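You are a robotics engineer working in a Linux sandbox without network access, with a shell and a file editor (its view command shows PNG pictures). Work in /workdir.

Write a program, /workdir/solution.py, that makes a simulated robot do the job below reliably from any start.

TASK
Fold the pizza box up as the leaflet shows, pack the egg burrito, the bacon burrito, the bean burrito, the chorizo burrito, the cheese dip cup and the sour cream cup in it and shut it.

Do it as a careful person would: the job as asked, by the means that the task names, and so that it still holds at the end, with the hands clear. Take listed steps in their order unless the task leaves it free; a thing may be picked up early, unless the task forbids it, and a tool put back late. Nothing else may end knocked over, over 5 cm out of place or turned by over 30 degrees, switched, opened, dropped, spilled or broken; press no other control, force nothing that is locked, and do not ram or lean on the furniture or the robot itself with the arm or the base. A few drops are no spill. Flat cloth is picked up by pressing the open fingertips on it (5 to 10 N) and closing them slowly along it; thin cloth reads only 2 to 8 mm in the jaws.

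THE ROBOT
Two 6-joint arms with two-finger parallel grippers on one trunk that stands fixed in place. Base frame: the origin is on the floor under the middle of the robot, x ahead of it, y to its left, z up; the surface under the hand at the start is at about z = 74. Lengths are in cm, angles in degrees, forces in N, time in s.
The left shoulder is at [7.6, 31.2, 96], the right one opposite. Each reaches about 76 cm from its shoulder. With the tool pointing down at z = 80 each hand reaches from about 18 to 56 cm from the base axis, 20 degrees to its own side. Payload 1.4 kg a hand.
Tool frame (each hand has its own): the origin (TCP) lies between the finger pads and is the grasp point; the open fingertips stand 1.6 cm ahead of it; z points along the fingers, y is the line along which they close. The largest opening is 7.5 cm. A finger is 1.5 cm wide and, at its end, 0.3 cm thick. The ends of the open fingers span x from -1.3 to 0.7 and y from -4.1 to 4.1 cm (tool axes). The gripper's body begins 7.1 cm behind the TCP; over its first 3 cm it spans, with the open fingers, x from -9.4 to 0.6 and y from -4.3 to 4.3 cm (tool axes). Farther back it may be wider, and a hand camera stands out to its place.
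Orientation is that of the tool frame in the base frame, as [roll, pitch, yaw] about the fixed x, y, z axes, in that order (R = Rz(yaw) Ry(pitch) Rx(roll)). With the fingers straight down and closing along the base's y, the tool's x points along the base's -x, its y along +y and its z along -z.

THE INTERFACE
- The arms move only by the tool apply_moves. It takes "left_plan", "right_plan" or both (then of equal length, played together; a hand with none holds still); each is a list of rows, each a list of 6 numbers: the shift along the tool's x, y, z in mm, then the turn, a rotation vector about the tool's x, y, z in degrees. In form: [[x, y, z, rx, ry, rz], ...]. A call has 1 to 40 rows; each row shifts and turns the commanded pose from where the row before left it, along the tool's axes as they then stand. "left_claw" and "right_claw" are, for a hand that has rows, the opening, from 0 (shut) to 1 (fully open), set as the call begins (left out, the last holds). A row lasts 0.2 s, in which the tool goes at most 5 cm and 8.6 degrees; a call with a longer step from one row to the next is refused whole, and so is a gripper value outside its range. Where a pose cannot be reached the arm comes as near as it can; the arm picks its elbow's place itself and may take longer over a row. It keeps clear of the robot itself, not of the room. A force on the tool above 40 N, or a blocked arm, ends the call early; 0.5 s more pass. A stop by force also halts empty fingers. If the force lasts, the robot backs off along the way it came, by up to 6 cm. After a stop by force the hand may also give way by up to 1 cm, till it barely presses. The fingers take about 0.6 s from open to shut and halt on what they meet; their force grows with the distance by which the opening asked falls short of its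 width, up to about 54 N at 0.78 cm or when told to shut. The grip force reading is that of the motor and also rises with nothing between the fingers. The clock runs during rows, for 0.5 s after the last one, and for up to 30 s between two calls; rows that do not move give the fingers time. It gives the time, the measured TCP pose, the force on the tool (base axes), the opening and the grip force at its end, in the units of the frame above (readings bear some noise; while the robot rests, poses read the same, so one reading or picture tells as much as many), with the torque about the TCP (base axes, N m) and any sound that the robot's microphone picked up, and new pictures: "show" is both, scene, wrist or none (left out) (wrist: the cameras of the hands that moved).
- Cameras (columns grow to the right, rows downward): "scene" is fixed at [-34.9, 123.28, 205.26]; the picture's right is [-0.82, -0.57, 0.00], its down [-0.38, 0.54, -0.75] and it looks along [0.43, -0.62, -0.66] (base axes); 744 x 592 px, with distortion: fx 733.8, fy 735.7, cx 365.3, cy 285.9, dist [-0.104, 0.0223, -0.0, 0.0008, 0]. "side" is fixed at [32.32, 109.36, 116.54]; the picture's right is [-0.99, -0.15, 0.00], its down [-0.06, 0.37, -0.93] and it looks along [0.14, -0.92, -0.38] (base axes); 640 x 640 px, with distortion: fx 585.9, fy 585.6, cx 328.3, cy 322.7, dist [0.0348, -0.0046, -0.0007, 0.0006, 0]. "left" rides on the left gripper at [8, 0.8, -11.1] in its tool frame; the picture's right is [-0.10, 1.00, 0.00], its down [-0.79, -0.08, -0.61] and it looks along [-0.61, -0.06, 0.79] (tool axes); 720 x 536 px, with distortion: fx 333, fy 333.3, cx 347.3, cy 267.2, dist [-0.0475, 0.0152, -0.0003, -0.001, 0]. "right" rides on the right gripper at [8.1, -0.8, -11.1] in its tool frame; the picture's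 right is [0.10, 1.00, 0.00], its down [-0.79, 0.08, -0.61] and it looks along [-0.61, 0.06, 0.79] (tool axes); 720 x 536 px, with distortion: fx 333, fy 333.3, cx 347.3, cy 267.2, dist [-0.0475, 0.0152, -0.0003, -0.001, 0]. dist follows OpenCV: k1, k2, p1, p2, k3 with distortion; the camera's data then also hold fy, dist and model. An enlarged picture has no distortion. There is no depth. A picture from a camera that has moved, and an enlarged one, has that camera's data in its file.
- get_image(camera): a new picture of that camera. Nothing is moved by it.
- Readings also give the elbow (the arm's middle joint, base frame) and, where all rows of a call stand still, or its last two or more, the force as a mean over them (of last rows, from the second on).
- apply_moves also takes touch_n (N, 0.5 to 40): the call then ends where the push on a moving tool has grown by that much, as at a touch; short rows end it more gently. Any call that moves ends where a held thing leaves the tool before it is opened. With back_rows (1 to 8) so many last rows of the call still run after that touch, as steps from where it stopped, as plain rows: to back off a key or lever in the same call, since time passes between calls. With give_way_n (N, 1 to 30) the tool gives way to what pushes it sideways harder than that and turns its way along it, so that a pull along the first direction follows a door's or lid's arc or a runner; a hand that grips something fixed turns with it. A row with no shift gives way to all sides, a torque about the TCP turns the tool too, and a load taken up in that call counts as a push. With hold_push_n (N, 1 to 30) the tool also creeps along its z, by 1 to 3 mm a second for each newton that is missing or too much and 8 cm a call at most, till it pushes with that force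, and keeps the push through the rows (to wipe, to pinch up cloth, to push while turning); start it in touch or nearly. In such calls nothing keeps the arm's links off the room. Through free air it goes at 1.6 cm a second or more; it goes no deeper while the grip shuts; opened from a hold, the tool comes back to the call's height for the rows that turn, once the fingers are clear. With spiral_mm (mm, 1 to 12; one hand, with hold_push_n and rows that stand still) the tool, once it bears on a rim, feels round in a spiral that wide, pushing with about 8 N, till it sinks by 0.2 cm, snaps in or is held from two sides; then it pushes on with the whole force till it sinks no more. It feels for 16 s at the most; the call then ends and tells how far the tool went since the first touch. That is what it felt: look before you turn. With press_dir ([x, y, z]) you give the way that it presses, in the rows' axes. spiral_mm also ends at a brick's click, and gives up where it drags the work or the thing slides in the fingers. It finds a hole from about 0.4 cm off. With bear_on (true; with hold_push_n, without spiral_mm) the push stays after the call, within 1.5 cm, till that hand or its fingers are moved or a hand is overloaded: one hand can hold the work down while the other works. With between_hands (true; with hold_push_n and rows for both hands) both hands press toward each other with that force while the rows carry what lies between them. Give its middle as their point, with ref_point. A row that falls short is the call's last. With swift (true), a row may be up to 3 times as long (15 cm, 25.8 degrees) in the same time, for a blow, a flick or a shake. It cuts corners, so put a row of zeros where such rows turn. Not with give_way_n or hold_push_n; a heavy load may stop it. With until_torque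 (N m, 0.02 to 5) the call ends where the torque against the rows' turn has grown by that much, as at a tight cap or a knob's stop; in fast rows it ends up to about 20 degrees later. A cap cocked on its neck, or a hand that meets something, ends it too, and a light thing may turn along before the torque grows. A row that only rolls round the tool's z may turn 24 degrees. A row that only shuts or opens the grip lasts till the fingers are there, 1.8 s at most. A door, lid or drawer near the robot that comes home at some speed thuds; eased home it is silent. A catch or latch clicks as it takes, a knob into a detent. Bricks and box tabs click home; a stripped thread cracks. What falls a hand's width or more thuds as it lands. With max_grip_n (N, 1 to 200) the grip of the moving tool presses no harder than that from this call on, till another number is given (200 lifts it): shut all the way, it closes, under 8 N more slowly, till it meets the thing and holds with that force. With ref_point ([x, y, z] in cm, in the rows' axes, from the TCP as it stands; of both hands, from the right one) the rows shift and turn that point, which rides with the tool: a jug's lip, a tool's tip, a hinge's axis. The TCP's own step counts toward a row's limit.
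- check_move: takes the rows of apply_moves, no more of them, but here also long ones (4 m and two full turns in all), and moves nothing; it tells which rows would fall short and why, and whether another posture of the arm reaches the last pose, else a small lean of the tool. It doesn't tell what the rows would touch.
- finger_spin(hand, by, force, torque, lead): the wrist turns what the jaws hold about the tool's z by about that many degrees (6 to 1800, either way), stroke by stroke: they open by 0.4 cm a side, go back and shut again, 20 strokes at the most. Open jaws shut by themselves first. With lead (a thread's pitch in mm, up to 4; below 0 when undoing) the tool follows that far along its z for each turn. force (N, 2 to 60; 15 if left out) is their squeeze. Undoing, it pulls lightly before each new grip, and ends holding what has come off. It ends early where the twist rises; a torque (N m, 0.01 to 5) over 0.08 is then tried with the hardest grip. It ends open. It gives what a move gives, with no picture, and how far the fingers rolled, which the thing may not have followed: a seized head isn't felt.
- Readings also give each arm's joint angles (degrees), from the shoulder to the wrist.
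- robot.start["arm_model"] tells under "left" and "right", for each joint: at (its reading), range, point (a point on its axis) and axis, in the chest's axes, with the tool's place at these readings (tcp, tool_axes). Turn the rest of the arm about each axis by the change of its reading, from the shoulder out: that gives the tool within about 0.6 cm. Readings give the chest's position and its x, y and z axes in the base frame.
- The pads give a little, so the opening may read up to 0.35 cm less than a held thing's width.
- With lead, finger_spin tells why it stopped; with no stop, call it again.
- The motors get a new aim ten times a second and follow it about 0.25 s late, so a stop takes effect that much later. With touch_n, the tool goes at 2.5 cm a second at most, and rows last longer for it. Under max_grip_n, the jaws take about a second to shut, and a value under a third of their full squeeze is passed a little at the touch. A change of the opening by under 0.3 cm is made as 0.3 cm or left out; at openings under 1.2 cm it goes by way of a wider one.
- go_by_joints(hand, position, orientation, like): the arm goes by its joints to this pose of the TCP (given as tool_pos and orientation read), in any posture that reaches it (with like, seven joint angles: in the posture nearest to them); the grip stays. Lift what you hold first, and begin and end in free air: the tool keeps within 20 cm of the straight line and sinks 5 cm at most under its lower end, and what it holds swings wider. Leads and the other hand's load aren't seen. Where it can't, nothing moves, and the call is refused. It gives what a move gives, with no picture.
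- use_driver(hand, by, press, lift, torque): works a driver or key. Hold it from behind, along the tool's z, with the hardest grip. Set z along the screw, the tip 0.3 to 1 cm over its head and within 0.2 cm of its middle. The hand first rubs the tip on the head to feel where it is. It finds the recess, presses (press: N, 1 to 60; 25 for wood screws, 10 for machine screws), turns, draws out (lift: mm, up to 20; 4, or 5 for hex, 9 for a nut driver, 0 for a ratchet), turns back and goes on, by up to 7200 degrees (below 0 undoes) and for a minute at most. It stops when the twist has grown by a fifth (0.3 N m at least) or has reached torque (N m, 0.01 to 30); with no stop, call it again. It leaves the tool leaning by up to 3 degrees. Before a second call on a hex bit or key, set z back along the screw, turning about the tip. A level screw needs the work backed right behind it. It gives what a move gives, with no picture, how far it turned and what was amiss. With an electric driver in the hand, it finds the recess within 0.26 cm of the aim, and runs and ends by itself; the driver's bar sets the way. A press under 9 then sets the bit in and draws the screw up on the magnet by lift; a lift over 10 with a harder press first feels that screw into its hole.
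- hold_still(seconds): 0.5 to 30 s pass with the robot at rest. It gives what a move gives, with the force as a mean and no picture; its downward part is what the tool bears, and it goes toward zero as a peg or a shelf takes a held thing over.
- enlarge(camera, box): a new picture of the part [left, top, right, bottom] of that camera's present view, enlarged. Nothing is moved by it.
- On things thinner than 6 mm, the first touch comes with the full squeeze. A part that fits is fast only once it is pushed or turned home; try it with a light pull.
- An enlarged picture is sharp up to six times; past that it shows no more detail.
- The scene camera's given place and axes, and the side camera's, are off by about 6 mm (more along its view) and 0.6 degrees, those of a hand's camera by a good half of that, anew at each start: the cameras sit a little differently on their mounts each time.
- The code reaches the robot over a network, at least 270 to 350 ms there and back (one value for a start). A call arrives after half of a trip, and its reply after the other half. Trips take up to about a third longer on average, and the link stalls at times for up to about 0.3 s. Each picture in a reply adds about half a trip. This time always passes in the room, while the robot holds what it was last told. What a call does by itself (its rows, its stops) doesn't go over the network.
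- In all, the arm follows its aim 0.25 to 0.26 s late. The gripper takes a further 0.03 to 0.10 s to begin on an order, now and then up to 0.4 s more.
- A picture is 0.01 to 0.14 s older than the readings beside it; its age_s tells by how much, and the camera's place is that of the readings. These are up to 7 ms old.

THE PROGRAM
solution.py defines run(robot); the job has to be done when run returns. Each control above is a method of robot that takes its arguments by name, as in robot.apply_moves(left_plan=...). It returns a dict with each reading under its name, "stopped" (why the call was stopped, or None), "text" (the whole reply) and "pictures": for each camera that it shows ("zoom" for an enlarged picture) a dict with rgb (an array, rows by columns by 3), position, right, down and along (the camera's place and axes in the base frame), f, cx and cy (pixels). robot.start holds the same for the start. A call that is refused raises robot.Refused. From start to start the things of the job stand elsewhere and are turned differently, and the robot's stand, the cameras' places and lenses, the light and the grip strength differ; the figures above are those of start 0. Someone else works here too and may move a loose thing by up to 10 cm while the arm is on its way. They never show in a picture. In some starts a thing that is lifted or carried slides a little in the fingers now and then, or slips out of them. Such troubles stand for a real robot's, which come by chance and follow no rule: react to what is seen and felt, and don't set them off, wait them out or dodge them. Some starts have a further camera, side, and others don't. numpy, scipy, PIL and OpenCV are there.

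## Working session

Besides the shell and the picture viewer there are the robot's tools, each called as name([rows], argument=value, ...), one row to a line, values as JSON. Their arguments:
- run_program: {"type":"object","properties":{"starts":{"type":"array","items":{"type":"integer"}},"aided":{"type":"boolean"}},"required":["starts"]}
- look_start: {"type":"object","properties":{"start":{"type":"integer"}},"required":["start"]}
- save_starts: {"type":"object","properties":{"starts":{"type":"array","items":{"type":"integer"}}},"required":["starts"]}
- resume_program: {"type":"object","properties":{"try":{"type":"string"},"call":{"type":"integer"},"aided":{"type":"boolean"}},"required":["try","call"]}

Start 0 reads:
t: 0.0
left_tool_pos: [24.8, 48.22, 101.37]
left_orientation: [179.7, 0.4, -179.8]
left_contact_force: [0.0, -0.7, 0.4]
left_wrist_torque: [0.02, -0.04, 0.02]
left_gripper_width: 7.5
left_gripper_force: 0.1
left_joint angles: [-38.2, 4.9, 0.0, 91.7, 82.9, 90.0, -38.0]
left_elbow: [9.41, 32.59, 122.3]
right_tool_pos: [27.97, -44.02, 100.1]
right_orientation: [-179.9, 0.3, 179.8]
right_contact_force: [-0.5, 0.2, 0.2]
right_wrist_torque: [-0.01, -0.01, 0.0]
right_gripper_width: 7.5
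right_gripper_force: 0.1
right_joint angles: [-28.0, 5.6, 0.0, 93.8, 80.2, 90.0, -27.8]
right_elbow: [10.1, -32.19, 122.3]
chest position: [-0.0, 0.0, 96.02]
chest axes: [[1.0, 0.0, 0.0], [0.0, 1.0, 0.0], [0.0, 0.0, 1.0]]
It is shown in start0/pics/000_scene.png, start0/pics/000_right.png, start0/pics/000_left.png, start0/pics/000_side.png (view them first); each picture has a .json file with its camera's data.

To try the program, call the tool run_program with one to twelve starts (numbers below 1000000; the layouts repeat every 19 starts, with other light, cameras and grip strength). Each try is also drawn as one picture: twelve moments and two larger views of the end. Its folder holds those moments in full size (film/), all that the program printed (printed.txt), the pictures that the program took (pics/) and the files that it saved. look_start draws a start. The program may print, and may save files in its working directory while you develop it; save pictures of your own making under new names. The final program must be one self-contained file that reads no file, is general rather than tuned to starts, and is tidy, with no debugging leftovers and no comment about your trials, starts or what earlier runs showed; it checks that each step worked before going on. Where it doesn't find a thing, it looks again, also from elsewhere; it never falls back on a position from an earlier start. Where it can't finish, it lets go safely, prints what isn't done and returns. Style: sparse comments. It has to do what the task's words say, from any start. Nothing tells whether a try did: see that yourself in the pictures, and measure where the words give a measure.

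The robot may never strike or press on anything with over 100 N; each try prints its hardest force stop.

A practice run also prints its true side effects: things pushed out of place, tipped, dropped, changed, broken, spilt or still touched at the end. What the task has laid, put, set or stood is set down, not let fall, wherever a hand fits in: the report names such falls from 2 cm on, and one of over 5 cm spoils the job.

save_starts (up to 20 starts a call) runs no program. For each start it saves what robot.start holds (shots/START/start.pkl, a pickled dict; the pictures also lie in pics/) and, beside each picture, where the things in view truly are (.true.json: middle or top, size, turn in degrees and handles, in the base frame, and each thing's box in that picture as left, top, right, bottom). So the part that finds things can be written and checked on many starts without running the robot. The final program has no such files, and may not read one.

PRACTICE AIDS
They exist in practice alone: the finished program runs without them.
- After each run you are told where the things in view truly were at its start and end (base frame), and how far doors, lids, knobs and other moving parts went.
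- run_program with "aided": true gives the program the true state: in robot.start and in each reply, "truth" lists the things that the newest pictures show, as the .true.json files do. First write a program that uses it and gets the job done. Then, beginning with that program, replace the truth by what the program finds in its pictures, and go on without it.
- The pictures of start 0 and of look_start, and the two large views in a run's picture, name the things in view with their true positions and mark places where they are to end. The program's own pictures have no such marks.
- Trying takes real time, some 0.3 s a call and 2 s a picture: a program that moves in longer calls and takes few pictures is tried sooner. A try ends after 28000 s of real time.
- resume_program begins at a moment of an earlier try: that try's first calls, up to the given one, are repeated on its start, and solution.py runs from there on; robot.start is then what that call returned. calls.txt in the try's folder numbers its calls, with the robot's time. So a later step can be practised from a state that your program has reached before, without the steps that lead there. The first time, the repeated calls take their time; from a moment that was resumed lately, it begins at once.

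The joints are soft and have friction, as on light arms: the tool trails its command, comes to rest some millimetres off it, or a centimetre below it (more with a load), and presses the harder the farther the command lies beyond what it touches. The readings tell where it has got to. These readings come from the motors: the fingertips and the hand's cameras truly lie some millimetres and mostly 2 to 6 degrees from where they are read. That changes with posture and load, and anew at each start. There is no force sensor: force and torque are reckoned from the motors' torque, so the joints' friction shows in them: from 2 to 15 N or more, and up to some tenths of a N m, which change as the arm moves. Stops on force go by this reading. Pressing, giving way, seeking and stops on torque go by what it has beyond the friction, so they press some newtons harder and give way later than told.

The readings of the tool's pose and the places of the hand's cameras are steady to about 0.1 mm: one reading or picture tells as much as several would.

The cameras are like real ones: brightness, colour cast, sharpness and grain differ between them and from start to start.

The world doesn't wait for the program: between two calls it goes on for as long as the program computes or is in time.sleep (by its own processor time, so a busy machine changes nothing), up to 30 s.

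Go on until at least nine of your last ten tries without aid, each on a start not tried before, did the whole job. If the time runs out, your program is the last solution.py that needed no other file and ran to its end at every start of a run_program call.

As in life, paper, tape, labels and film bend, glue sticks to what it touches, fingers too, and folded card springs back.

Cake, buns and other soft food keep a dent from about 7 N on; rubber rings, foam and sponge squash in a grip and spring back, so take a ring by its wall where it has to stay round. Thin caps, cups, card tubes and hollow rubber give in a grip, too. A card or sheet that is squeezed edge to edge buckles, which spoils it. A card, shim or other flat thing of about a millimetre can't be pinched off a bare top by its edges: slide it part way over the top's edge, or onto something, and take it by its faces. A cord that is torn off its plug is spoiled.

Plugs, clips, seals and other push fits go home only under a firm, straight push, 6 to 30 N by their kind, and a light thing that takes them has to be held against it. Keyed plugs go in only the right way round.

```bash
cd /workdir; ls -laR . | head -50; nproc; free -g; python3 -c "import cv2, scipy, numpy; print(cv2.__version__, scipy.__version__, numpy.__version__)"
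```

```text
.:
total 16
drwxr-xr-x  4 agent agent 4096 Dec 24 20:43 .
drwxr-xr-x 22 root  root  4096 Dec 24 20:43 ..
drwxr-xr-x  2 agent agent 4096 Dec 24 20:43 pics
drwxr-xr-x  3 agent agent 4096 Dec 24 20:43 start0

./pics:
total 8
drwxr-xr-x 2 agent agent 4096 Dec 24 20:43 .
drwxr-xr-x 4 agent agent 4096 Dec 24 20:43 ..

./start0:
total 12
drwxr-xr-x 3 agent agent 4096 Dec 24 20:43 .
drwxr-xr-x 4 agent agent 4096 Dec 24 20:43 ..
drwxr-xr-x 2 agent agent 4096 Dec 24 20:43 pics

./start0/pics:
total 2160
drwxr-xr-x 2 agent agent   4096 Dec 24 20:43 .
drwxr-xr-x 3 agent agent   4096 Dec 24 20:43 ..
-rw-r--r-- 1 agent agent    275 Jan  1  1970 000_left.json
-rw-r--r-- 1 agent agent 414821 Jan  1  1970 000_left.png
-rw-r--r-- 1 agent agent    275 Jan  1  1970 000_right.json
-rw-r--r-- 1 agent agent 521254 Jan  1  1970 000_right.png
-rw-r--r-- 1 agent agent    271 Jan  1  1970 000_scene.json
-rw-r--r-- 1 agent agent 609283 Jan  1  1970 000_scene.png
-rw-r--r-- 1 agent agent    277 Jan  1  1970 000_side.json
-rw-r--r-- 1 agent agent 631175 Jan  1  1970 000_side.png
2
               total        used        free      shared  buff/cache   available
Mem:               3           0           3           0           0           3
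Swap:              0           0           0
4.12.0 1.16.1 2.3.5
```

View /workdir/start0/pics/000_scene.png

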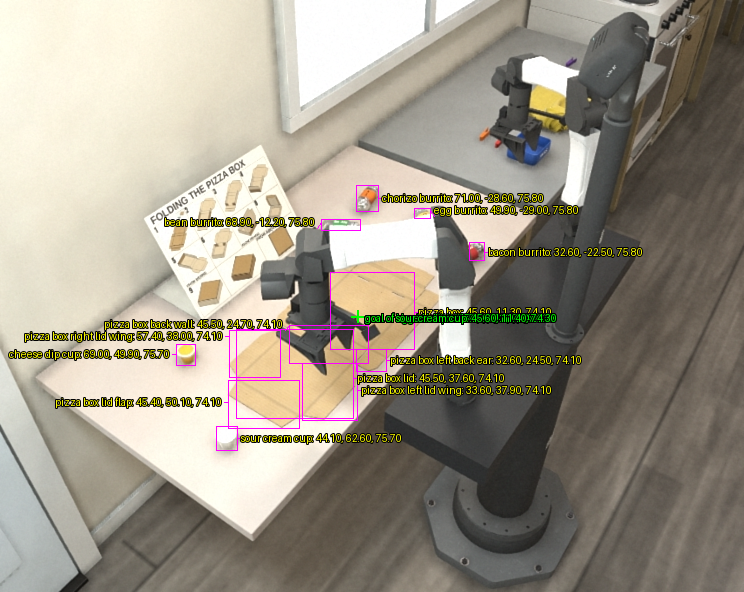

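View /workdir/start0/pics/000_side.png

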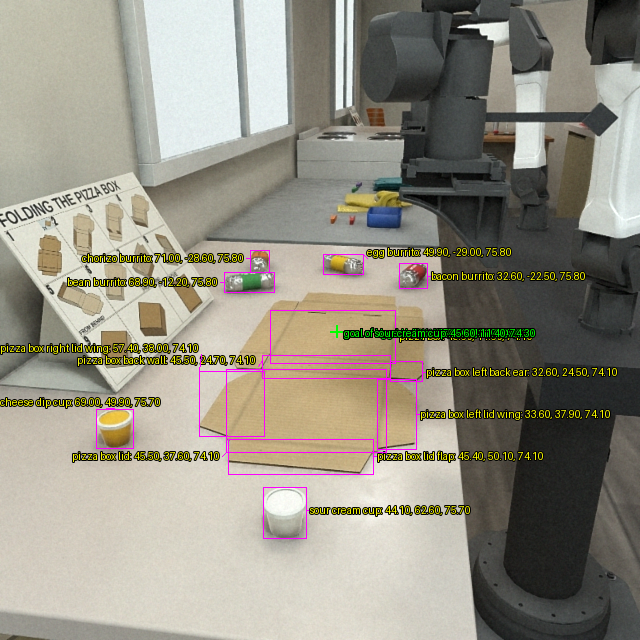

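View /workdir/start0/pics/000_left.png

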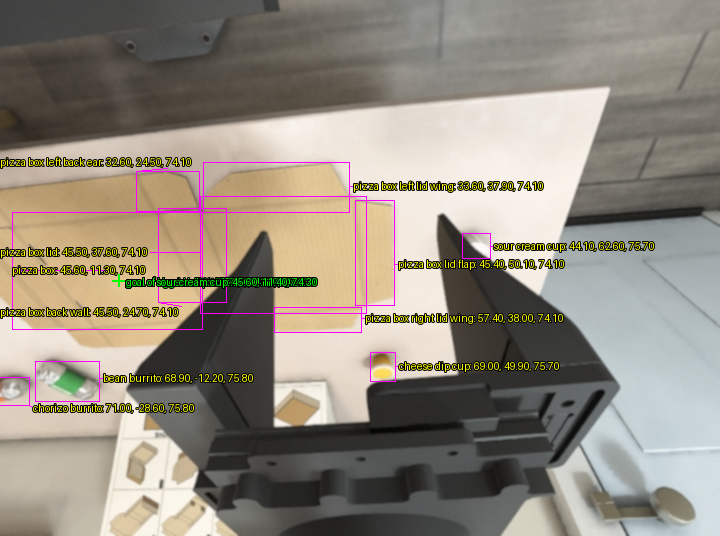

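View /workdir/start0/pics/000_right.png

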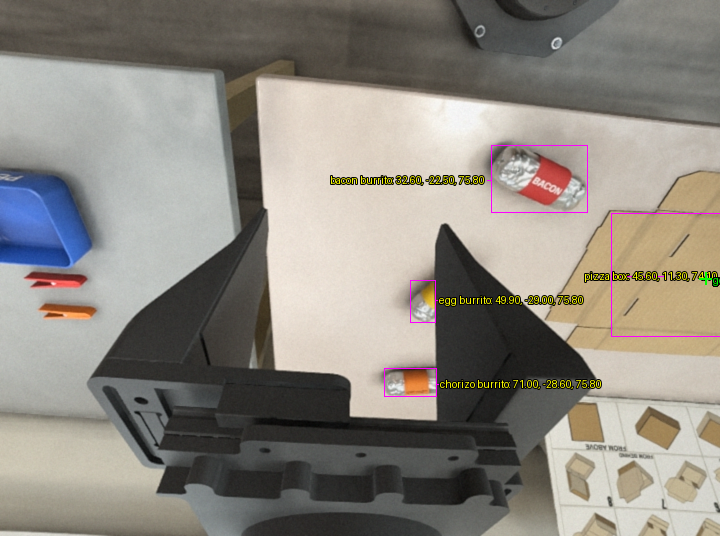

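save_starts(starts=[0,1,2,3,4,5,6,7,8,9,10,11,12,13,14,15,16,17,18])

```text
shots/0: start.pkl, pics/000_scene.true.json, pics/000_right.true.json, pics/000_left.true.json, pics/000_side.true.json
shots/1: start.pkl, pics/000_scene.true.json, pics/000_right.true.json, pics/000_left.true.json, pics/000_side.true.json
shots/2: start.pkl, pics/000_scene.true.json, pics/000_right.true.json, pics/000_left.true.json, pics/000_side.true.json
shots/3: start.pkl, pics/000_scene.true.json, pics/000_right.true.json, pics/000_left.true.json, pics/000_side.true.json
shots/4: start.pkl, pics/000_scene.true.json, pics/000_right.true.json, pics/000_left.true.json, pics/000_side.true.json
shots/5: start.pkl, pics/000_scene.true.json, pics/000_right.true.json, pics/000_left.true.json, pics/000_side.true.json
shots/6: start.pkl, pics/000_scene.true.json, pics/000_right.true.json, pics/000_left.true.json, pics/000_side.true.json
shots/7: start.pkl, pics/000_scene.true.json, pics/000_right.true.json, pics/000_left.true.json, pics/000_side.true.json
shots/8: start.pkl, pics/000_scene.true.json, pics/000_right.true.json, pics/000_left.true.json, pics/000_side.true.json
shots/9: start.pkl, pics/000_scene.true.json, pics/000_right.true.json, pics/000_left.true.json, pics/000_side.true.json
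shots/10: start.pkl, pics/000_scene.true.json, pics/000_right.true.json, pics/000_left.true.json, pics/000_side.true.json
shots/11: start.pkl, pics/000_scene.true.json, pics/000_right.true.json, pics/000_left.true.json, pics/000_side.true.json
shots/12: start.pkl, pics/000_scene.true.json, pics/000_right.true.json, pics/000_left.true.json, pics/000_side.true.json
shots/13: start.pkl, pics/000_scene.true.json, pics/000_right.true.json, pics/000_left.true.json, pics/000_side.true.json
shots/14: start.pkl, pics/000_scene.true.json, pics/000_right.true.json, pics/000_left.true.json, pics/000_side.true.json
shots/15: start.pkl, pics/000_scene.true.json, pics/000_right.true.json, pics/000_left.true.json, pics/000_side.true.json
shots/16: start.pkl, pics/000_scene.true.json, pics/000_right.true.json, pics/000_left.true.json, pics/000_side.true.json
shots/17: start.pkl, pics/000_scene.true.json, pics/000_right.true.json, pics/000_left.true.json, pics/000_side.true.json
shots/18: start.pkl, pics/000_scene.true.json, pics/000_right.true.json, pics/000_left.true.json, pics/000_side.true.json
```

```bash
cd /workdir; cat start0/pics/*.json; ls -R shots | head -40
```

```text
{"position": [16.75, 48.97, 112.46], "right": [0.0965, 0.9953, 0.0055], "down": [0.7829, -0.0793, 0.617], "along": [0.6146, -0.0553, -0.7869], "f": 333.0, "cx": 347.3, "cy": 267.2, "fy": 333.3, "dist": [-0.0475, 0.0152, -0.0003, -0.001, 0], "model": "radial", "age_s": 0.035}{"position": [19.9, -44.75, 111.09], "right": [-0.0904, 0.9959, -0.0031], "down": [0.7846, 0.0732, 0.6157], "along": [0.6134, 0.0533, -0.788], "f": 333.0, "cx": 347.3, "cy": 267.2, "fy": 333.3, "dist": [-0.0475, 0.0152, -0.0003, -0.001, 0], "model": "radial", "age_s": 0.033}{"position": [-34.9, 123.28, 205.26], "right": [-0.8204, -0.5719, 0.0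], "down": [-0.376, 0.5393, -0.7535], "along": [0.4309, -0.6181, -0.6575], "f": 733.8, "cx": 365.3, "cy": 285.9, "fy": 735.7, "dist": [-0.104, 0.0223, -0.0, 0.0008, 0], "model": "radial", "age_s": 0.03}{"position": [32.32, 109.36, 116.54], "right": [-0.9888, -0.1494, 0.0], "down": [-0.0565, 0.3735, -0.9259], "along": [0.1384, -0.9155, -0.3778], "f": 585.9, "cx": 328.3, "cy": 322.7, "fy": 585.6, "dist": [0.0348, -0.0046, -0.0007, 0.0006, 0], "model": "radial", "age_s": 0.055}shots:
0
1
10
11
12
13
14
15
16
17
18
2
3
4
5
6
7
8
9

shots/0:
pics
start.pkl

shots/0/pics:
000_left.json
000_left.png
000_left.true.json
000_right.json
000_right.png
000_right.true.json
000_scene.json
000_scene.png
000_scene.true.json
000_side.json
000_side.png
000_side.true.json

shots/1:
```

```bash
cd /workdir; cat shots/0/pics/000_scene.true.json; echo; python3 -c "
import pickle
s=pickle.load(open('shots/0/start.pkl','rb'))
for k,v in s.items():
    if k=='pictures':
        for c,p in v.items(): print(c,{a:(b if a!='rgb' else b.shape) for a,b in p.items()})
    else: print(k,v)
"; for i in $(seq 0 18); do ls shots/$i/pics | grep -c side; done | tr '\n' ' '
```

```text
{"time_s": 0.0, "things": [{"name": "pizza box", "centre": [45.6, 11.3, 74.1], "size": [20.3, 21.3, 0.3], "yaw": 0.0, "tilt": 0, "foot_top_z": [74.0, 74.3], "box": [330, 272, 414, 349]}, {"name": "egg burrito", "centre": [49.9, -29.0, 75.8], "size": [11.2, 4.2, 3.6], "yaw": -33.0, "tilt": 0, "foot_top_z": [74.0, 77.6], "box": [414, 208, 430, 218]}, {"name": "pizza box inside", "top": [45.6, 11.4, 74.3], "size": [17.6, 17.6], "yaw": 0.0}, {"name": "bacon burrito", "centre": [32.6, -22.5, 75.8], "size": [11.2, 4.2, 3.6], "yaw": 73.0, "tilt": 0, "foot_top_z": [74.0, 77.6], "box": [469, 242, 484, 260]}, {"name": "bean burrito", "centre":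 [68.9, -12.2, 75.8], "size": [11.2, 4.2, 3.6], "yaw": -152.0, "tilt": 0, "foot_top_z": [74.0, 77.6], "box": [321, 219, 360, 230]}, {"name": "chorizo burrito", "centre": [71.0, -28.6, 75.8], "size": [11.2, 4.2, 3.6], "yaw": 102.0, "tilt": 0, "foot_top_z": [74.0, 77.6], "box": [356, 185, 378, 211]}, {"name": "cheese dip cup", "centre": [69.0, 49.9, 75.7], "size": [4.4, 4.4, 3.5], "yaw": 141.0, "tilt": 0, "foot_top_z": [74.0, 77.5], "box": [176, 344, 195, 365]}, {"name": "sour cream cup", "centre": [44.1, 62.6, 75.7], "size": [4.4, 4.4, 3.5], "yaw": -166.0, "tilt": 0, "foot_top_z": [74.0, 77.5], "box": [216, 426, 237, 450]}, {"name": "pizza box left lid wing", "centre": [33.6, 37.9, 74.1], "handles": [[31.9, 39.2, 74.1]], "moves": "turns", "axis": [0.0, 1.0, 0.0], "pivot": [35.8, 37.6, 74.1], "now": 0.0, "shut_open": [90.0, 0.0], "box": [302, 363, 357, 420]}, {"name": "pizza box lid flap", "centre": [45.4, 50.1, 74.1], "handles": [[45.4, 51.6, 74.1]], "moves": "turns", "axis": [1.0, 0.0, 0.0], "pivot": [45.4, 47.7, 74.1], "now": 0.0, "shut_open": [90.0, 0.0], "box": [228, 380, 299, 428]}, {"name": "pizza box lid", "centre": [45.5, 37.6, 74.1], "moves": "turns", "axis": [1.0, 0.0, 0.0], "pivot": [45.5, 27.4, 74.1], "now": 0.0, "shut_open": [90.0, 0.0], "box": [236, 329, 353, 418]}, {"name": "pizza box left back ear", "centre": [32.6, 24.5, 74.1], "handles": [[33.7, 26.7, 74.1]], "moves": "turns", "axis": [1.0, 0.0, 0.0], "pivot": [32.6, 21.5, 74.1], "now": 0.0, "shut_open": [90.0, 0.0], "box": [356, 349, 386, 371]}, {"name": "pizza box back wall", "centre": [45.5, 24.7, 74.1], "moves": "turns", "axis": [1.0, 0.0, 0.0], "pivot": [45.5, 21.9, 74.1], "now": -0.0, "shut_open": [90.0, 0.0], "box": [289, 325, 368, 363]}, {"name": "pizza box right lid wing", "centre": [57.4, 38.0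, 74.1], "handles": [[59.1, 39.3, 74.1]], "moves": "turns", "axis": [0.0, -1.0, 0.0], "pivot": [55.2, 37.7, 74.1], "now": 0.0, "shut_open": [90.0, 0.0], "box": [229, 330, 280, 377]}]}
stopped None
text t: 0.0
left_tool_pos: [24.8, 48.22, 101.37]
left_orientation: [179.7, 0.4, -179.8]
left_contact_force: [0.0, -0.7, 0.4]
left_wrist_torque: [0.02, -0.04, 0.02]
left_gripper_width: 7.5
left_gripper_force: 0.1
left_joint angles: [-38.2, 4.9, 0.0, 91.7, 82.9, 90.0, -38.0]
left_elbow: [9.41, 32.59, 122.3]
right_tool_pos: [27.97, -44.02, 100.1]
right_orientation: [-179.9, 0.3, 179.8]
right_contact_force: [-0.5, 0.2, 0.2]
right_wrist_torque: [-0.01, -0.01, 0.0]
right_gripper_width: 7.5
right_gripper_force: 0.1
right_joint angles: [-28.0, 5.6, 0.0, 93.8, 80.2, 90.0, -27.8]
right_elbow: [10.1, -32.19, 122.3]
chest position: [-0.0, 0.0, 96.02]
chest axes: [[1.0, 0.0, 0.0], [0.0, 1.0, 0.0], [0.0, 0.0, 1.0]]
t 0.0
left_tool_pos [24.8, 48.22, 101.37]
left_orientation [179.7, 0.4, -179.8]
left_contact_force [0.0, -0.7, 0.4]
left_wrist_torque [0.02, -0.04, 0.02]
left_gripper_width 7.5
left_gripper_force 0.1
left_joint angles [-38.2, 4.9, 0.0, 91.7, 82.9, 90.0, -38.0]
left_elbow [9.41, 32.59, 122.3]
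right_tool_pos [27.97, -44.02, 100.1]
right_orientation [-179.9, 0.3, 179.8]
right_contact_force [-0.5, 0.2, 0.2]
right_wrist_torque [-0.01, -0.01, 0.0]
right_gripper_width 7.5
right_gripper_force 0.1
right_joint angles [-28.0, 5.6, 0.0, 93.8, 80.2, 90.0, -27.8]
right_elbow [10.1, -32.19, 122.3]
chest position [-0.0, 0.0, 96.02]
chest axes [[1.0, 0.0, 0.0], [0.0, 1.0, 0.0], [0.0, 0.0, 1.0]]
scene {'position': array([-34.9 , 123.28, 205.26]), 'right': array([-0.8204, -0.5719,  0.    ]), 'down': array([-0.376 ,  0.5393, -0.7535]), 'along': array([ 0.4309, -0.6181, -0.6575]), 'f': 733.8, 'cx': 365.3, 'cy': 285.9, 'fy': 735.7, 'dist': array([-0.104 ,  0.0223, -0.    ,  0.0008,  0.    ]), 'model': 'radial', 'age_s': 0.03, 'rgb': (592, 744, 3)}
right {'position': array([ 19.9 , -44.75, 111.09]), 'right': array([-0.0904,  0.9959, -0.0031]), 'down': array([0.7846, 0.0732, 0.6157]), 'along': array([ 0.6134,  0.0533, -0.788 ]), 'f': 333.0, 'cx': 347.3, 'cy': 267.2, 'fy': 333.3, 'dist': array([-0.0475,  0.0152, -0.0003, -0.001 ,  0.    ]), 'model': 'radial', 'age_s': 0.033, 'rgb': (536, 720, 3)}
left {'position': array([ 16.75,  48.97, 112.46]), 'right': array([0.0965, 0.9953, 0.0055]), 'down': array([ 0.7829, -0.0793,  0.617 ]), 'along': array([ 0.6146, -0.0553, -0.7869]), 'f': 333.0, 'cx': 347.3, 'cy': 267.2, 'fy': 333.3, 'dist': array([-0.0475,  0.0152, -0.0003, -0.001 ,  0.    ]), 'model': 'radial', 'age_s': 0.035, 'rgb': (536, 720, 3)}
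side {'position': array([ 32.32, 109.36, 116.54]), 'right': array([-0.9888, -0.1494,  0.    ]), 'down': array([-0.0565,  0.3735, -0.9259]), 'along': array([ 0.1384, -0.9155, -0.3778]), 'f': 585.9, 'cx': 328.3, 'cy': 322.7, 'fy': 585.6, 'dist': array([ 0.0348, -0.0046, -0.0007,  0.0006,  0.    ]), 'model': 'radial', 'age_s': 0.055, 'rgb': (640, 640, 3)}
arm_model {'left': {'at': [-38.16, 4.95, 0.0, 91.68, 82.87, 89.99, -37.98], 'range': [[-148.0, 173.0], [-88.0, 118.0], [0.0, 0.0], [2.0, 175.0], [-88.0, 88.0], [2.0, 178.0], [-118.0, 118.0]], 'point': [[6.0, 30.0, -4.09], [7.57, 31.23, 0.0], [7.57, 31.23, 0.0], [9.37, 32.64, 26.3], [29.04, 48.11, 29.43], [32.2, 50.59, 22.07], [29.12, 48.17, 18.5]], 'axis': [[0.0, 0.0, -1.0], [-0.6179, 0.7863, 0.0], [0.0, 0.0, 0.0], [-0.6179, 0.7863, 0.0], [-0.6179, 0.7863, 0.0], [0.7862, 0.6179, 0.0086], [-0.0069, -0.0052, 1.0]], 'slides': [False, False, False, False, False, False, False], 'tcp': [24.81, 48.22, 5.37], 'tool_axes': [[-1.0, -0.0032, -0.0069], [-0.0033, 1.0, 0.0052], [0.0069, 0.0052, -1.0]]}, 'right': {'at': [-28.04, 5.64, 0.0, 93.83, 80.23, 90.0, -27.8], 'range': [[-148.0, 173.0], [-88.0, 118.0], [0.0, 0.0], [2.0, 175.0], [-88.0, 88.0], [2.0, 178.0], [-118.0, 118.0]], 'point': [[6.0, -30.0, -4.09], [7.77, -30.94, 0.0], [7.77, -30.94, 0.0], [10.06, -32.16, 26.27], [32.26, -43.98, 28.16], [35.78, -45.86, 20.78], [32.31, -44.01, 17.23]], 'axis': [[0.0, 0.0, 1.0], [0.47, 0.8826, 0.0], [0.0, 0.0, 0.0], [0.47, 0.8826, 0.0], [0.47, 0.8826, 0.0], [-0.8826, 0.47, -0.0053], [0.0047, -0.0024, -1.0]], 'slides': [False, False, False, False, False, False, False], 'tcp': [27.97, -44.02, 4.11], 'tool_axes': [[-1.0, 0.0041, -0.0047], [0.0041, 1.0, -0.0024], [0.0047, -0.0024, -1.0]]}}
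3 3 3 3 3 3 3 3 3 3 3 3 3 3 3 3 3 3 3 
```

```bash
cd /workdir; python3 -c "
import json,pickle,glob
import numpy as np
for i in range(19):
    T={}
    for f in glob.glob(f'shots/{i}/pics/*.true.json'):
        for t in json.load(open(f))['things']: T[t['name']]=t
    s=pickle.load(open(f'shots/{i}/start.pkl','rb'))
    print(i, list(s['pictures']), s['left_tool_pos'], s['right_tool_pos'], s['chest position'], np.round(s['pictures']['scene']['position']), np.round(s['pictures']['side']['position']))
    for n,t in T.items():
        if n in('pizza box',) or 'burrito' in n or 'cup' in n: print('    ',n,t['centre'],t['size'],t['yaw'])
    if 'pizza box lid' in T: print('     lid', T['pizza box lid']['centre'])
print(set(T))
"
```

```text
0 ['scene', 'right', 'left', 'side'] [24.8, 48.22, 101.37] [27.97, -44.02, 100.1] [-0.0, 0.0, 96.02] [-35. 123. 205.] [ 32. 109. 117.]
     pizza box [45.6, 11.3, 74.1] [20.3, 21.3, 0.3] 0.0
     egg burrito [49.9, -29.0, 75.8] [11.2, 4.2, 3.6] -33.0
     bacon burrito [32.6, -22.5, 75.8] [11.2, 4.2, 3.6] 73.0
     bean burrito [68.9, -12.2, 75.8] [11.2, 4.2, 3.6] -152.0
     chorizo burrito [71.0, -28.6, 75.8] [11.2, 4.2, 3.6] 102.0
     cheese dip cup [69.0, 49.9, 75.7] [4.4, 4.4, 3.5] 141.0
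     sour cream cup [44.1, 62.6, 75.7] [4.4, 4.4, 3.5] -166.0
     lid [45.5, 37.6, 74.1]
1 ['scene', 'right', 'left', 'side'] [32.68, 8.09, 95.24] [29.75, -55.84, 95.31] [-0.0, -0.0, 96.01] [ 68. -65. 164.] [ 12.  92. 112.]
     pizza box [33.6, -1.6, 74.1] [20.3, 21.3, 0.3] 28.0
     egg burrito [42.8, -30.9, 75.8] [11.2, 4.2, 3.6] 87.0
     bacon burrito [28.0, -33.5, 75.8] [11.2, 4.2, 3.6] 49.0
     bean burrito [59.2, -33.9, 75.8] [11.2, 4.2, 3.6] 77.0
     chorizo burrito [57.9, -17.7, 75.8] [11.2, 4.2, 3.6] 78.0
     cheese dip cup [51.4, 24.7, 75.7] [4.4, 4.4, 3.5] -146.0
     sour cream cup [50.7, 44.5, 75.7] [4.4, 4.4, 3.5] -68.0
     lid [21.1, 21.5, 74.1]
2 ['scene', 'right', 'left', 'side'] [30.73, 54.72, 95.37] [27.61, -44.55, 95.0] [-0.01, 0.0, 96.0] [-59. 147. 228.] [ -4. 165. 135.]
     pizza box [39.3, 10.1, 74.1] [20.3, 21.3, 0.3] 10.0
     egg burrito [40.4, -35.8, 75.8] [11.2, 4.2, 3.6] -17.0
     bacon burrito [45.0, -22.4, 75.8] [11.2, 4.2, 3.6] -94.0
     bean burrito [63.4, -6.7, 75.8] [11.2, 4.2, 3.6] 169.0
     chorizo burrito [72.7, -18.7, 75.8] [11.2, 4.2, 3.6] -62.0
     cheese dip cup [61.8, 46.1, 75.7] [4.4, 4.4, 3.5] -45.0
     sour cream cup [51.1, 52.0, 75.7] [4.4, 4.4, 3.5] 108.0
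     lid [34.5, 36.0, 74.1]
3 ['scene', 'right', 'left', 'side'] [30.58, 38.79, 98.07] [19.78, -52.23, 99.55] [0.01, 0.0, 95.99] [ 43. -86. 147.] [-25. 106. 135.]
     pizza box [37.5, -8.5, 74.1] [20.3, 21.3, 0.3] -2.0
     egg burrito [23.7, -48.9, 75.8] [11.2, 4.2, 3.6] 69.0
     bacon burrito [33.8, -44.9, 75.8] [11.2, 4.2, 3.6] -94.0
     bean burrito [40.6, -39.4, 75.8] [11.2, 4.2, 3.6] -94.0
     chorizo burrito [55.8, -41.3, 75.8] [11.2, 4.2, 3.6] 90.0
     cheese dip cup [50.5, 36.0, 75.7] [4.4, 4.4, 3.5] -174.0
     sour cream cup [40.5, 38.2, 75.7] [4.4, 4.4, 3.5] 90.0
     lid [38.3, 17.9, 74.1]
4 ['scene', 'right', 'left', 'side'] [28.28, 43.27, 98.23] [29.36, -56.17, 95.34] [-0.01, -0.01, 96.01] [-20. -64. 197.] [  7. 122. 120.]
     pizza box [40.1, 2.4, 74.1] [20.3, 21.3, 0.3] -9.0
     egg burrito [31.4, -31.3, 75.8] [11.2, 4.2, 3.6] 120.0
     bacon burrito [35.5, -43.1, 75.8] [11.2, 4.2, 3.6] 25.0
     bean burrito [54.1, -32.6, 75.8] [11.2, 4.2, 3.6] -90.0
     chorizo burrito [63.6, -29.2, 75.8] [11.2, 4.2, 3.6] 80.0
     cheese dip cup [68.0, 34.0, 75.7] [4.4, 4.4, 3.5] -85.0
     sour cream cup [59.7, 40.8, 75.7] [4.4, 4.4, 3.5] -174.0
     lid [44.3, 28.4, 74.1]
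5 ['scene', 'right', 'left', 'side'] [37.43, 45.29, 95.15] [26.53, -58.33, 95.3] [-0.01, 0.0, 95.99] [-24.  78. 190.] [  46. -103.  129.]
     pizza box [36.9, -4.1, 74.1] [20.3, 21.3, 0.3] 5.0
     egg burrito [29.9, -45.0, 75.8] [11.2, 4.2, 3.6] -155.0
     bacon burrito [24.2, -33.4, 75.8] [11.2, 4.2, 3.6] 7.0
     bean burrito [41.0, -36.3, 75.8] [11.2, 4.2, 3.6] -84.0
     chorizo burrito [52.3, -29.5, 75.8] [11.2, 4.2, 3.6] 122.0
     cheese dip cup [56.1, 22.3, 75.7] [4.4, 4.4, 3.5] 148.0
     sour cream cup [54.5, 46.3, 75.7] [4.4, 4.4, 3.5] 77.0
     lid [34.6, 22.1, 74.1]
6 ['scene', 'right', 'left', 'side'] [31.26, 36.33, 94.85] [20.57, -62.15, 95.43] [0.0, 0.0, 96.0] [  1.  -1. 147.] [ 60.  83. 116.]
     pizza box [29.0, -8.0, 74.1] [20.3, 21.3, 0.3] 7.0
     egg burrito [17.5, -52.7, 75.8] [11.2, 4.2, 3.6] -59.0
     bacon burrito [26.5, -43.6, 75.8] [11.2, 4.2, 3.6] -90.0
     bean burrito [35.0, -46.8, 75.8] [11.2, 4.2, 3.6] -120.0
     chorizo burrito [50.9, -46.5, 75.8] [11.2, 4.2, 3.6] 148.0
     cheese dip cup [54.8, 23.5, 75.7] [4.4, 4.4, 3.5] 149.0
     sour cream cup [50.7, 36.2, 75.7] [4.4, 4.4, 3.5] 74.0
     lid [26.0, 18.2, 74.1]
7 ['scene', 'right', 'left', 'side'] [27.1, 5.4, 95.26] [35.82, -26.59, 95.19] [0.0, 0.0, 96.0] [ 43.  69. 160.] [ 13. 124. 130.]
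     pizza box [46.0, -10.6, 74.1] [20.3, 21.3, 0.3] 27.0
     egg burrito [34.8, -34.3, 75.8] [11.2, 4.2, 3.6] -34.0
     bacon burrito [50.4, -41.5, 75.8] [11.2, 4.2, 3.6] 116.0
     bean burrito [68.3, -18.6, 75.8] [11.2, 4.2, 3.6] -134.0
     chorizo burrito [65.5, -35.8, 75.8] [11.2, 4.2, 3.6] -112.0
     cheese dip cup [50.6, 44.7, 75.7] [4.4, 4.4, 3.5] -56.0
     sour cream cup [58.8, 45.1, 75.7] [4.4, 4.4, 3.5] 38.0
     lid [34.0, 12.9, 74.1]
8 ['scene', 'right', 'left', 'side'] [31.32, 11.71, 99.3] [30.35, -14.13, 98.08] [-0.0, -0.0, 96.0] [ 17. -77. 144.] [ 21.  97. 128.]
     pizza box [33.4, -0.5, 74.1] [20.3, 21.3, 0.3] 31.0
     egg burrito [24.9, -37.3, 75.8] [11.2, 4.2, 3.6] 64.0
     bacon burrito [61.9, -31.1, 75.8] [11.2, 4.2, 3.6] 136.0
     bean burrito [45.4, -37.3, 75.8] [11.2, 4.2, 3.6] -152.0
     chorizo burrito [57.9, 6.9, 75.8] [11.2, 4.2, 3.6] 78.0
     cheese dip cup [35.0, 50.5, 75.7] [4.4, 4.4, 3.5] -53.0
     sour cream cup [37.3, 38.8, 75.7] [4.4, 4.4, 3.5] 139.0
9 ['scene', 'right', 'left', 'side'] [26.04, 46.98, 100.2] [33.43, -51.64, 95.3] [0.01, -0.0, 96.0] [-24. -52. 148.] [ 32. 104. 109.]
     pizza box [40.2, 9.0, 74.1] [20.3, 21.3, 0.3] 7.0
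     egg burrito [34.5, -23.3, 75.8] [11.2, 4.2, 3.6] 88.0
     bacon burrito [40.3, -34.7, 75.8] [11.2, 4.2, 3.6] -174.0
     bean burrito [53.6, -25.6, 75.8] [11.2, 4.2, 3.6] -83.0
     chorizo burrito [66.8, -27.0, 75.8] [11.2, 4.2, 3.6] 76.0
     cheese dip cup [55.1, 55.4, 75.7] [4.4, 4.4, 3.5] -165.0
     sour cream cup [65.9, 39.5, 75.7] [4.4, 4.4, 3.5] 2.0
     lid [37.0, 35.2, 74.1]
10 ['scene', 'right', 'left', 'side'] [36.87, 46.07, 95.2] [27.31, -57.89, 95.38] [0.0, 0.01, 96.0] [ 63. -87. 144.] [  0. -13. 184.]
     pizza box [39.1, -0.7, 74.1] [20.3, 21.3, 0.3] 25.0
     egg burrito [30.6, -44.4, 75.8] [11.2, 4.2, 3.6] -110.0
     bacon burrito [26.3, -29.7, 75.8] [11.2, 4.2, 3.6] 110.0
     bean burrito [58.6, -35.5, 75.8] [11.2, 4.2, 3.6] 59.0
     chorizo burrito [43.3, -40.5, 75.8] [11.2, 4.2, 3.6] 118.0
     cheese dip cup [61.8, 28.2, 75.7] [4.4, 4.4, 3.5] -179.0
     sour cream cup [72.3, 32.2, 75.7] [4.4, 4.4, 3.5] -144.0
     lid [27.9, 23.1, 74.1]
11 ['scene', 'right', 'left', 'side'] [26.13, 47.01, 98.71] [32.08, -9.78, 97.31] [-0.01, -0.01, 96.01] [ 67. -60. 157.] [   6. -116.  122.]
     pizza box [45.9, 1.7, 74.1] [20.3, 21.3, 0.3] -24.0
     egg burrito [33.5, -32.1, 75.8] [11.2, 4.2, 3.6] -151.0
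     bacon burrito [51.9, -32.1, 75.8] [11.2, 4.2, 3.6] -80.0
     bean burrito [65.1, -29.6, 75.8] [11.2, 4.2, 3.6] -48.0
     chorizo burrito [64.9, -11.2, 75.8] [11.2, 4.2, 3.6] -90.0
     cheese dip cup [60.4, 50.1, 75.7] [4.4, 4.4, 3.5] 14.0
     sour cream cup [44.2, 55.6, 75.7] [4.4, 4.4, 3.5] -98.0
12 ['scene', 'right', 'left', 'side'] [26.63, 45.64, 100.86] [35.35, -17.48, 95.25] [-0.01, -0.01, 96.0] [ 71.  73. 154.] [-11. 168. 143.]
     pizza box [42.4, 4.9, 74.1] [20.3, 21.3, 0.3] 25.0
     egg burrito [23.3, -27.3, 75.8] [11.2, 4.2, 3.6] 67.0
     bacon burrito [33.0, -33.0, 75.8] [11.2, 4.2, 3.6] -87.0
     bean burrito [45.8, -33.4, 75.8] [11.2, 4.2, 3.6] -81.0
     chorizo burrito [54.0, -26.2, 75.8] [11.2, 4.2, 3.6] 93.0
     cheese dip cup [59.8, 47.0, 75.7] [4.4, 4.4, 3.5] -111.0
     sour cream cup [42.2, 47.1, 75.7] [4.4, 4.4, 3.5] 170.0
     lid [31.1, 28.7, 74.1]
13 ['scene', 'right', 'left', 'side'] [27.34, 3.53, 95.29] [33.41, -21.09, 95.16] [-0.01, -0.01, 95.99] [  52. -103.  179.] [ 13. -99. 105.]
     pizza box [35.6, -9.3, 74.1] [20.3, 21.3, 0.3] 5.0
     egg burrito [24.1, -35.9, 75.8] [11.2, 4.2, 3.6] -180.0
     bacon burrito [35.0, -39.6, 75.8] [11.2, 4.2, 3.6] -86.0
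     bean burrito [43.6, -43.4, 75.8] [11.2, 4.2, 3.6] -90.0
     chorizo burrito [61.9, -25.5, 75.8] [11.2, 4.2, 3.6] 152.0
     cheese dip cup [42.3, 43.4, 75.7] [4.4, 4.4, 3.5] -52.0
     sour cream cup [57.7, 44.1, 75.7] [4.4, 4.4, 3.5] -145.0
     lid [33.1, 17.0, 74.1]
14 ['scene', 'right', 'left', 'side'] [29.77, 39.73, 94.97] [33.08, -29.14, 95.17] [-0.01, -0.0, 96.0] [ 81. -55. 172.] [  4. -97. 118.]
     pizza box [50.8, -7.8, 74.1] [20.3, 21.3, 0.3] 26.0
     egg burrito [34.4, -43.5, 75.8] [11.2, 4.2, 3.6] 133.0
     bacon burrito [41.2, -57.1, 75.8] [11.2, 4.2, 3.6] 165.0
     bean burrito [48.6, -40.0, 75.8] [11.2, 4.2, 3.6] 153.0
     chorizo burrito [70.4, -33.8, 75.8] [11.2, 4.2, 3.6] -167.0
     cheese dip cup [45.6, 42.3, 75.7] [4.4, 4.4, 3.5] -151.0
     sour cream cup [68.6, 14.1, 75.7] [4.4, 4.4, 3.5] -143.0
     lid [39.0, 15.8, 74.1]
15 ['scene', 'right', 'left', 'side'] [27.56, 1.15, 95.3] [32.65, -29.2, 100.63] [-0.0, -0.0, 96.01] [ -10. -151.  175.] [ 17.  82. 119.]
     pizza box [40.7, -10.2, 74.1] [20.3, 21.3, 0.3] 32.0
     egg burrito [63.3, -36.0, 75.8] [11.2, 4.2, 3.6] 109.0
     bacon burrito [37.7, -46.9, 75.8] [11.2, 4.2, 3.6] 18.0
     bean burrito [34.7, -36.6, 75.8] [11.2, 4.2, 3.6] 15.0
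     chorizo burrito [54.7, -33.1, 75.8] [11.2, 4.2, 3.6] -93.0
     cheese dip cup [68.3, 30.1, 75.7] [4.4, 4.4, 3.5] -131.0
     sour cream cup [54.9, 25.0, 75.7] [4.4, 4.4, 3.5] 20.0
     lid [26.9, 12.2, 74.1]
16 ['scene', 'right', 'left', 'side'] [27.17, 0.73, 97.68] [21.27, -51.63, 101.99] [-0.0, -0.0, 95.99] [ 22. -60. 168.] [ 11.  79. 126.]
     pizza box [43.3, -14.0, 74.1] [20.3, 21.3, 0.3] 2.0
     egg burrito [39.1, -42.8, 75.8] [11.2, 4.2, 3.6] 165.0
     bacon burrito [49.7, -47.9, 75.8] [11.2, 4.2, 3.6] -85.0
     bean burrito [60.5, -43.1, 75.8] [11.2, 4.2, 3.6] -81.0
     chorizo burrito [69.9, -31.1, 75.8] [11.2, 4.2, 3.6] 82.0
     cheese dip cup [47.0, 40.8, 75.7] [4.4, 4.4, 3.5] 103.0
     sour cream cup [66.8, 33.4, 75.7] [4.4, 4.4, 3.5] 175.0
     lid [42.2, 12.3, 74.1]
17 ['scene', 'right', 'left', 'side'] [31.41, 35.24, 94.82] [19.36, -62.62, 95.23] [0.0, 0.0, 96.0] [ 68. -82. 147.] [  2.   8. 183.]
     pizza box [33.8, -13.8, 74.1] [20.3, 21.3, 0.3] -12.0
     egg burrito [23.4, -44.1, 75.8] [11.2, 4.2, 3.6] 36.0
     bacon burrito [38.4, -47.5, 75.8] [11.2, 4.2, 3.6] -70.0
     bean burrito [50.0, -52.6, 75.8] [11.2, 4.2, 3.6] -3.0
     chorizo burrito [52.5, -39.3, 75.8] [11.2, 4.2, 3.6] -12.0
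     cheese dip cup [57.6, -3.9, 75.7] [4.4, 4.4, 3.5] -128.0
     sour cream cup [39.0, 38.5, 75.7] [4.4, 4.4, 3.5] 85.0
     lid [39.4, 11.9, 74.1]
18 ['scene', 'right', 'left', 'side'] [30.76, 38.09, 95.09] [27.41, -28.38, 102.08] [0.01, -0.0, 96.0] [ 67.  44. 174.] [   3. -102.  112.]
     pizza box [31.9, -7.8, 74.1] [20.3, 21.3, 0.3] 10.0
     egg burrito [22.6, -50.2, 75.8] [11.2, 4.2, 3.6] 55.0
     bacon burrito [32.7, -41.4, 75.8] [11.2, 4.2, 3.6] -103.0
     bean burrito [62.7, -42.7, 75.8] [11.2, 4.2, 3.6] 34.0
     chorizo burrito [44.4, -44.8, 75.8] [11.2, 4.2, 3.6] -100.0
     cheese dip cup [47.6, 42.2, 75.7] [4.4, 4.4, 3.5] -168.0
     sour cream cup [46.8, 23.6, 75.7] [4.4, 4.4, 3.5] -122.0
     lid [27.5, 18.2, 74.1]
{'bacon burrito', 'pizza box right lid wing', 'cheese dip cup', 'pizza box lid', 'pizza box inside', 'bean burrito', 'sour cream cup', 'pizza box left front ear', 'pizza box left lid wing', 'pizza box lid flap', 'pizza box wall top', 'pizza box inner wall', 'egg burrito', 'pizza box', 'chorizo burrito', 'pizza box front wall'}
```

```bash
cd /workdir; python3 -c "
import cv2,numpy as np
for cam in ['scene','side']:
  ims=[cv2.resize(cv2.imread(f'shots/{i}/pics/000_{cam}.png'),(400,320)) for i in range(19)]
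  ims.append(ims[0]*0)
  cv2.imwrite(f'/tmp/all_{cam}.png',np.vstack([np.hstack(ims[r*5:r*5+5]) for r in range(4)]))
"
```

```text
(no output)
```

View /tmp/all_scene.png

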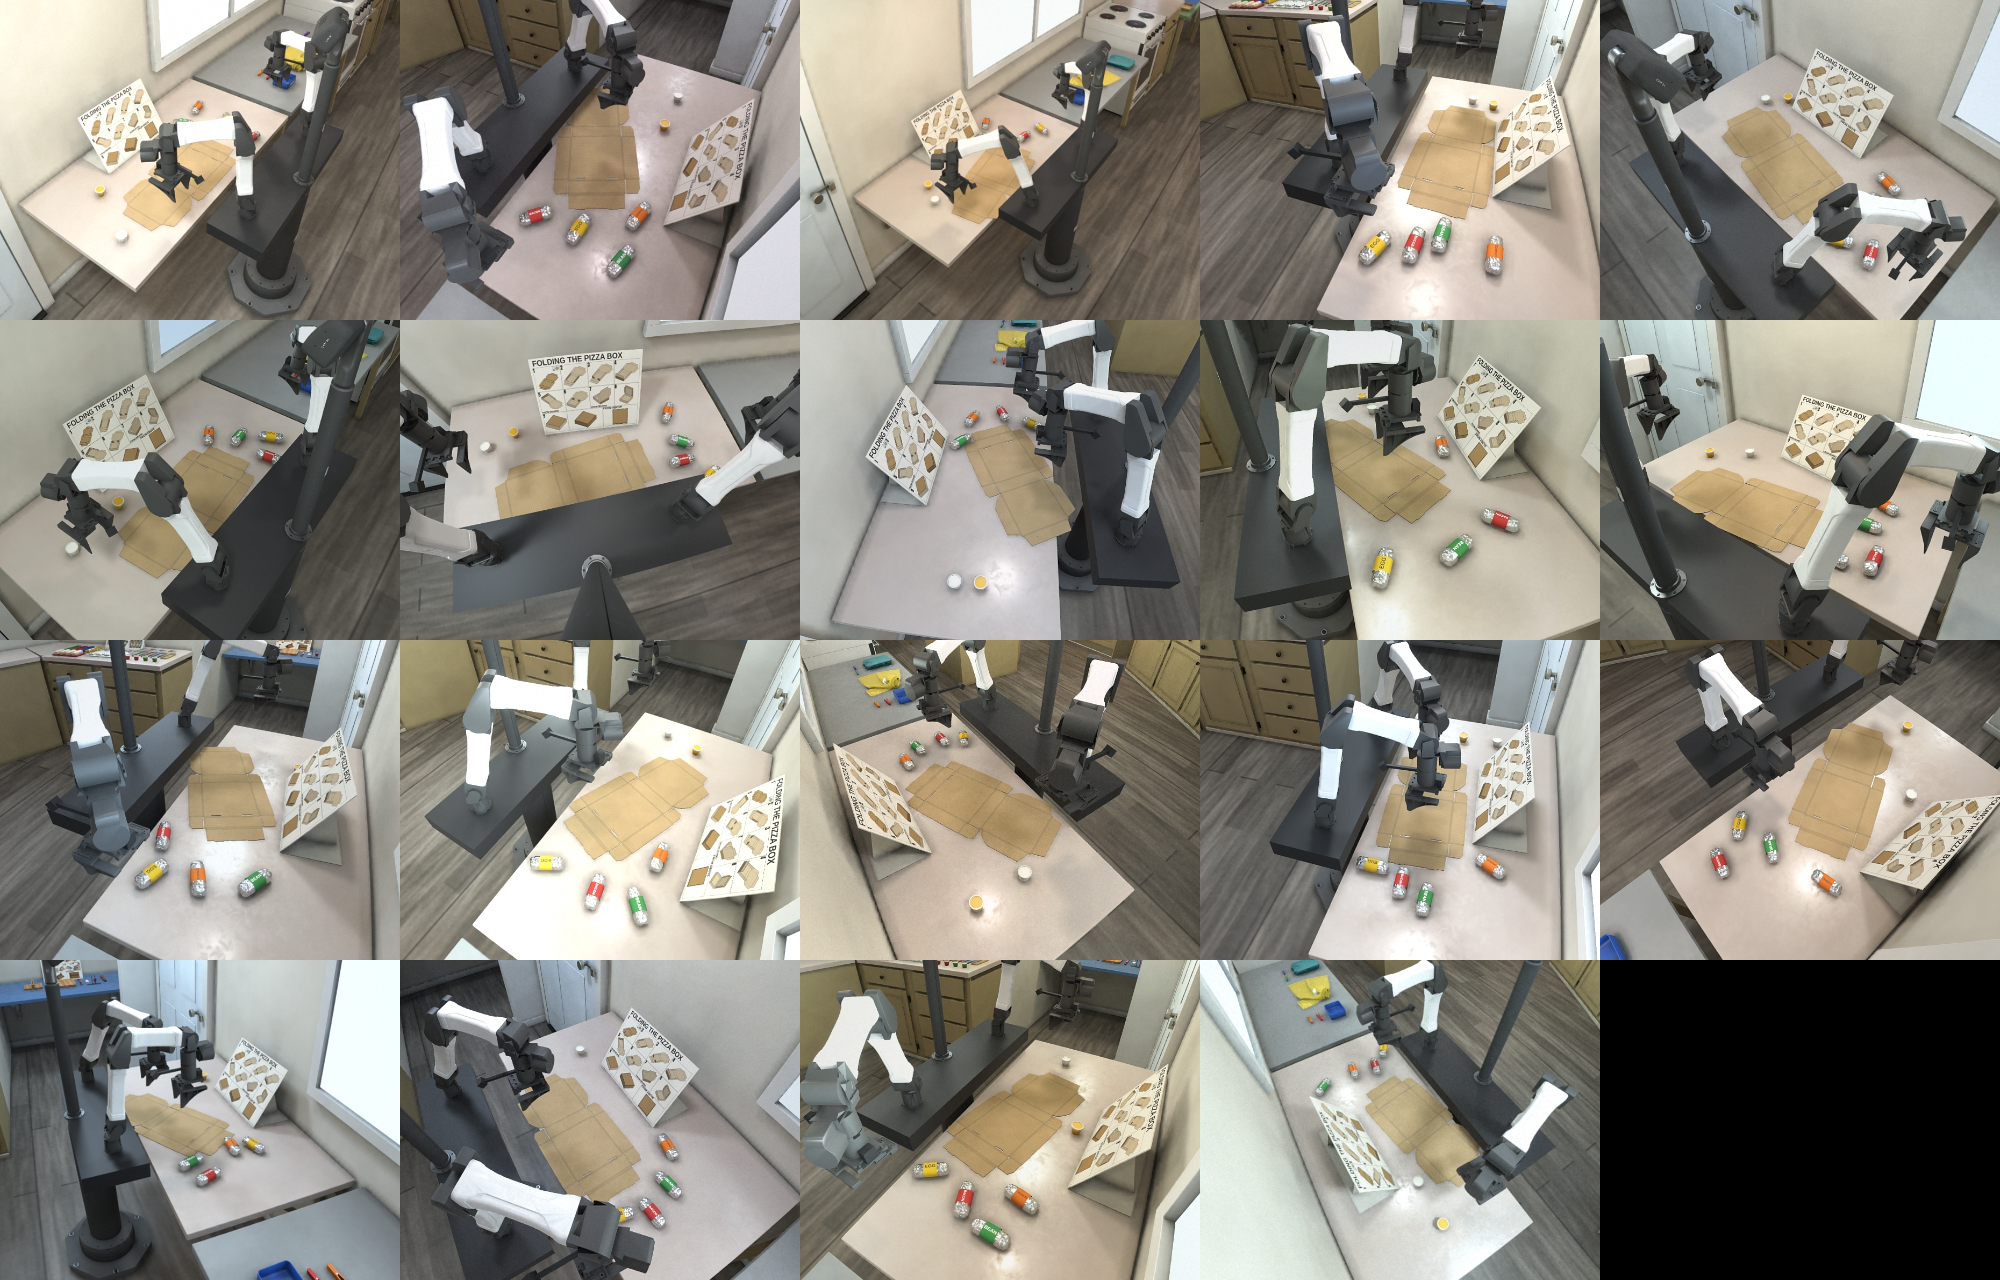

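```bash
cd /workdir; cat > solution.py <<'EOF'
import numpy as np
def run(robot):
    p = robot.start['pictures']['scene']
    print(p['rgb'].shape)
    h,w = p['rgb'].shape[:2]
    x0,y0,x1,y1 = 124/400*w, 25/320*h, 248/400*w, 118/320*h
    r = robot.enlarge(camera='scene', box=[int(x0),int(y0),int(x1),int(y1)])
    print(r['text'], {k:(v if k!='rgb' else v.shape) for k,v in r['pictures']['zoom'].items()})
    xm,ym=(x0+x1)/2,(y0+y1)/2
    for b in ([x0,y0,xm+5,ym+8],[xm-5,y0,x1,ym+8],[x0,ym-8,xm+5,y1],[xm-5,ym-8,x1,y1]):
        robot.enlarge(camera='scene', box=[int(v) for v in b])
    print([m for m in dir(robot) if not m.startswith('_')])
    print(robot.start.keys())
    for t in robot.start.get('truth',[]): print(t)
EOF
```

```text
(no output)
```

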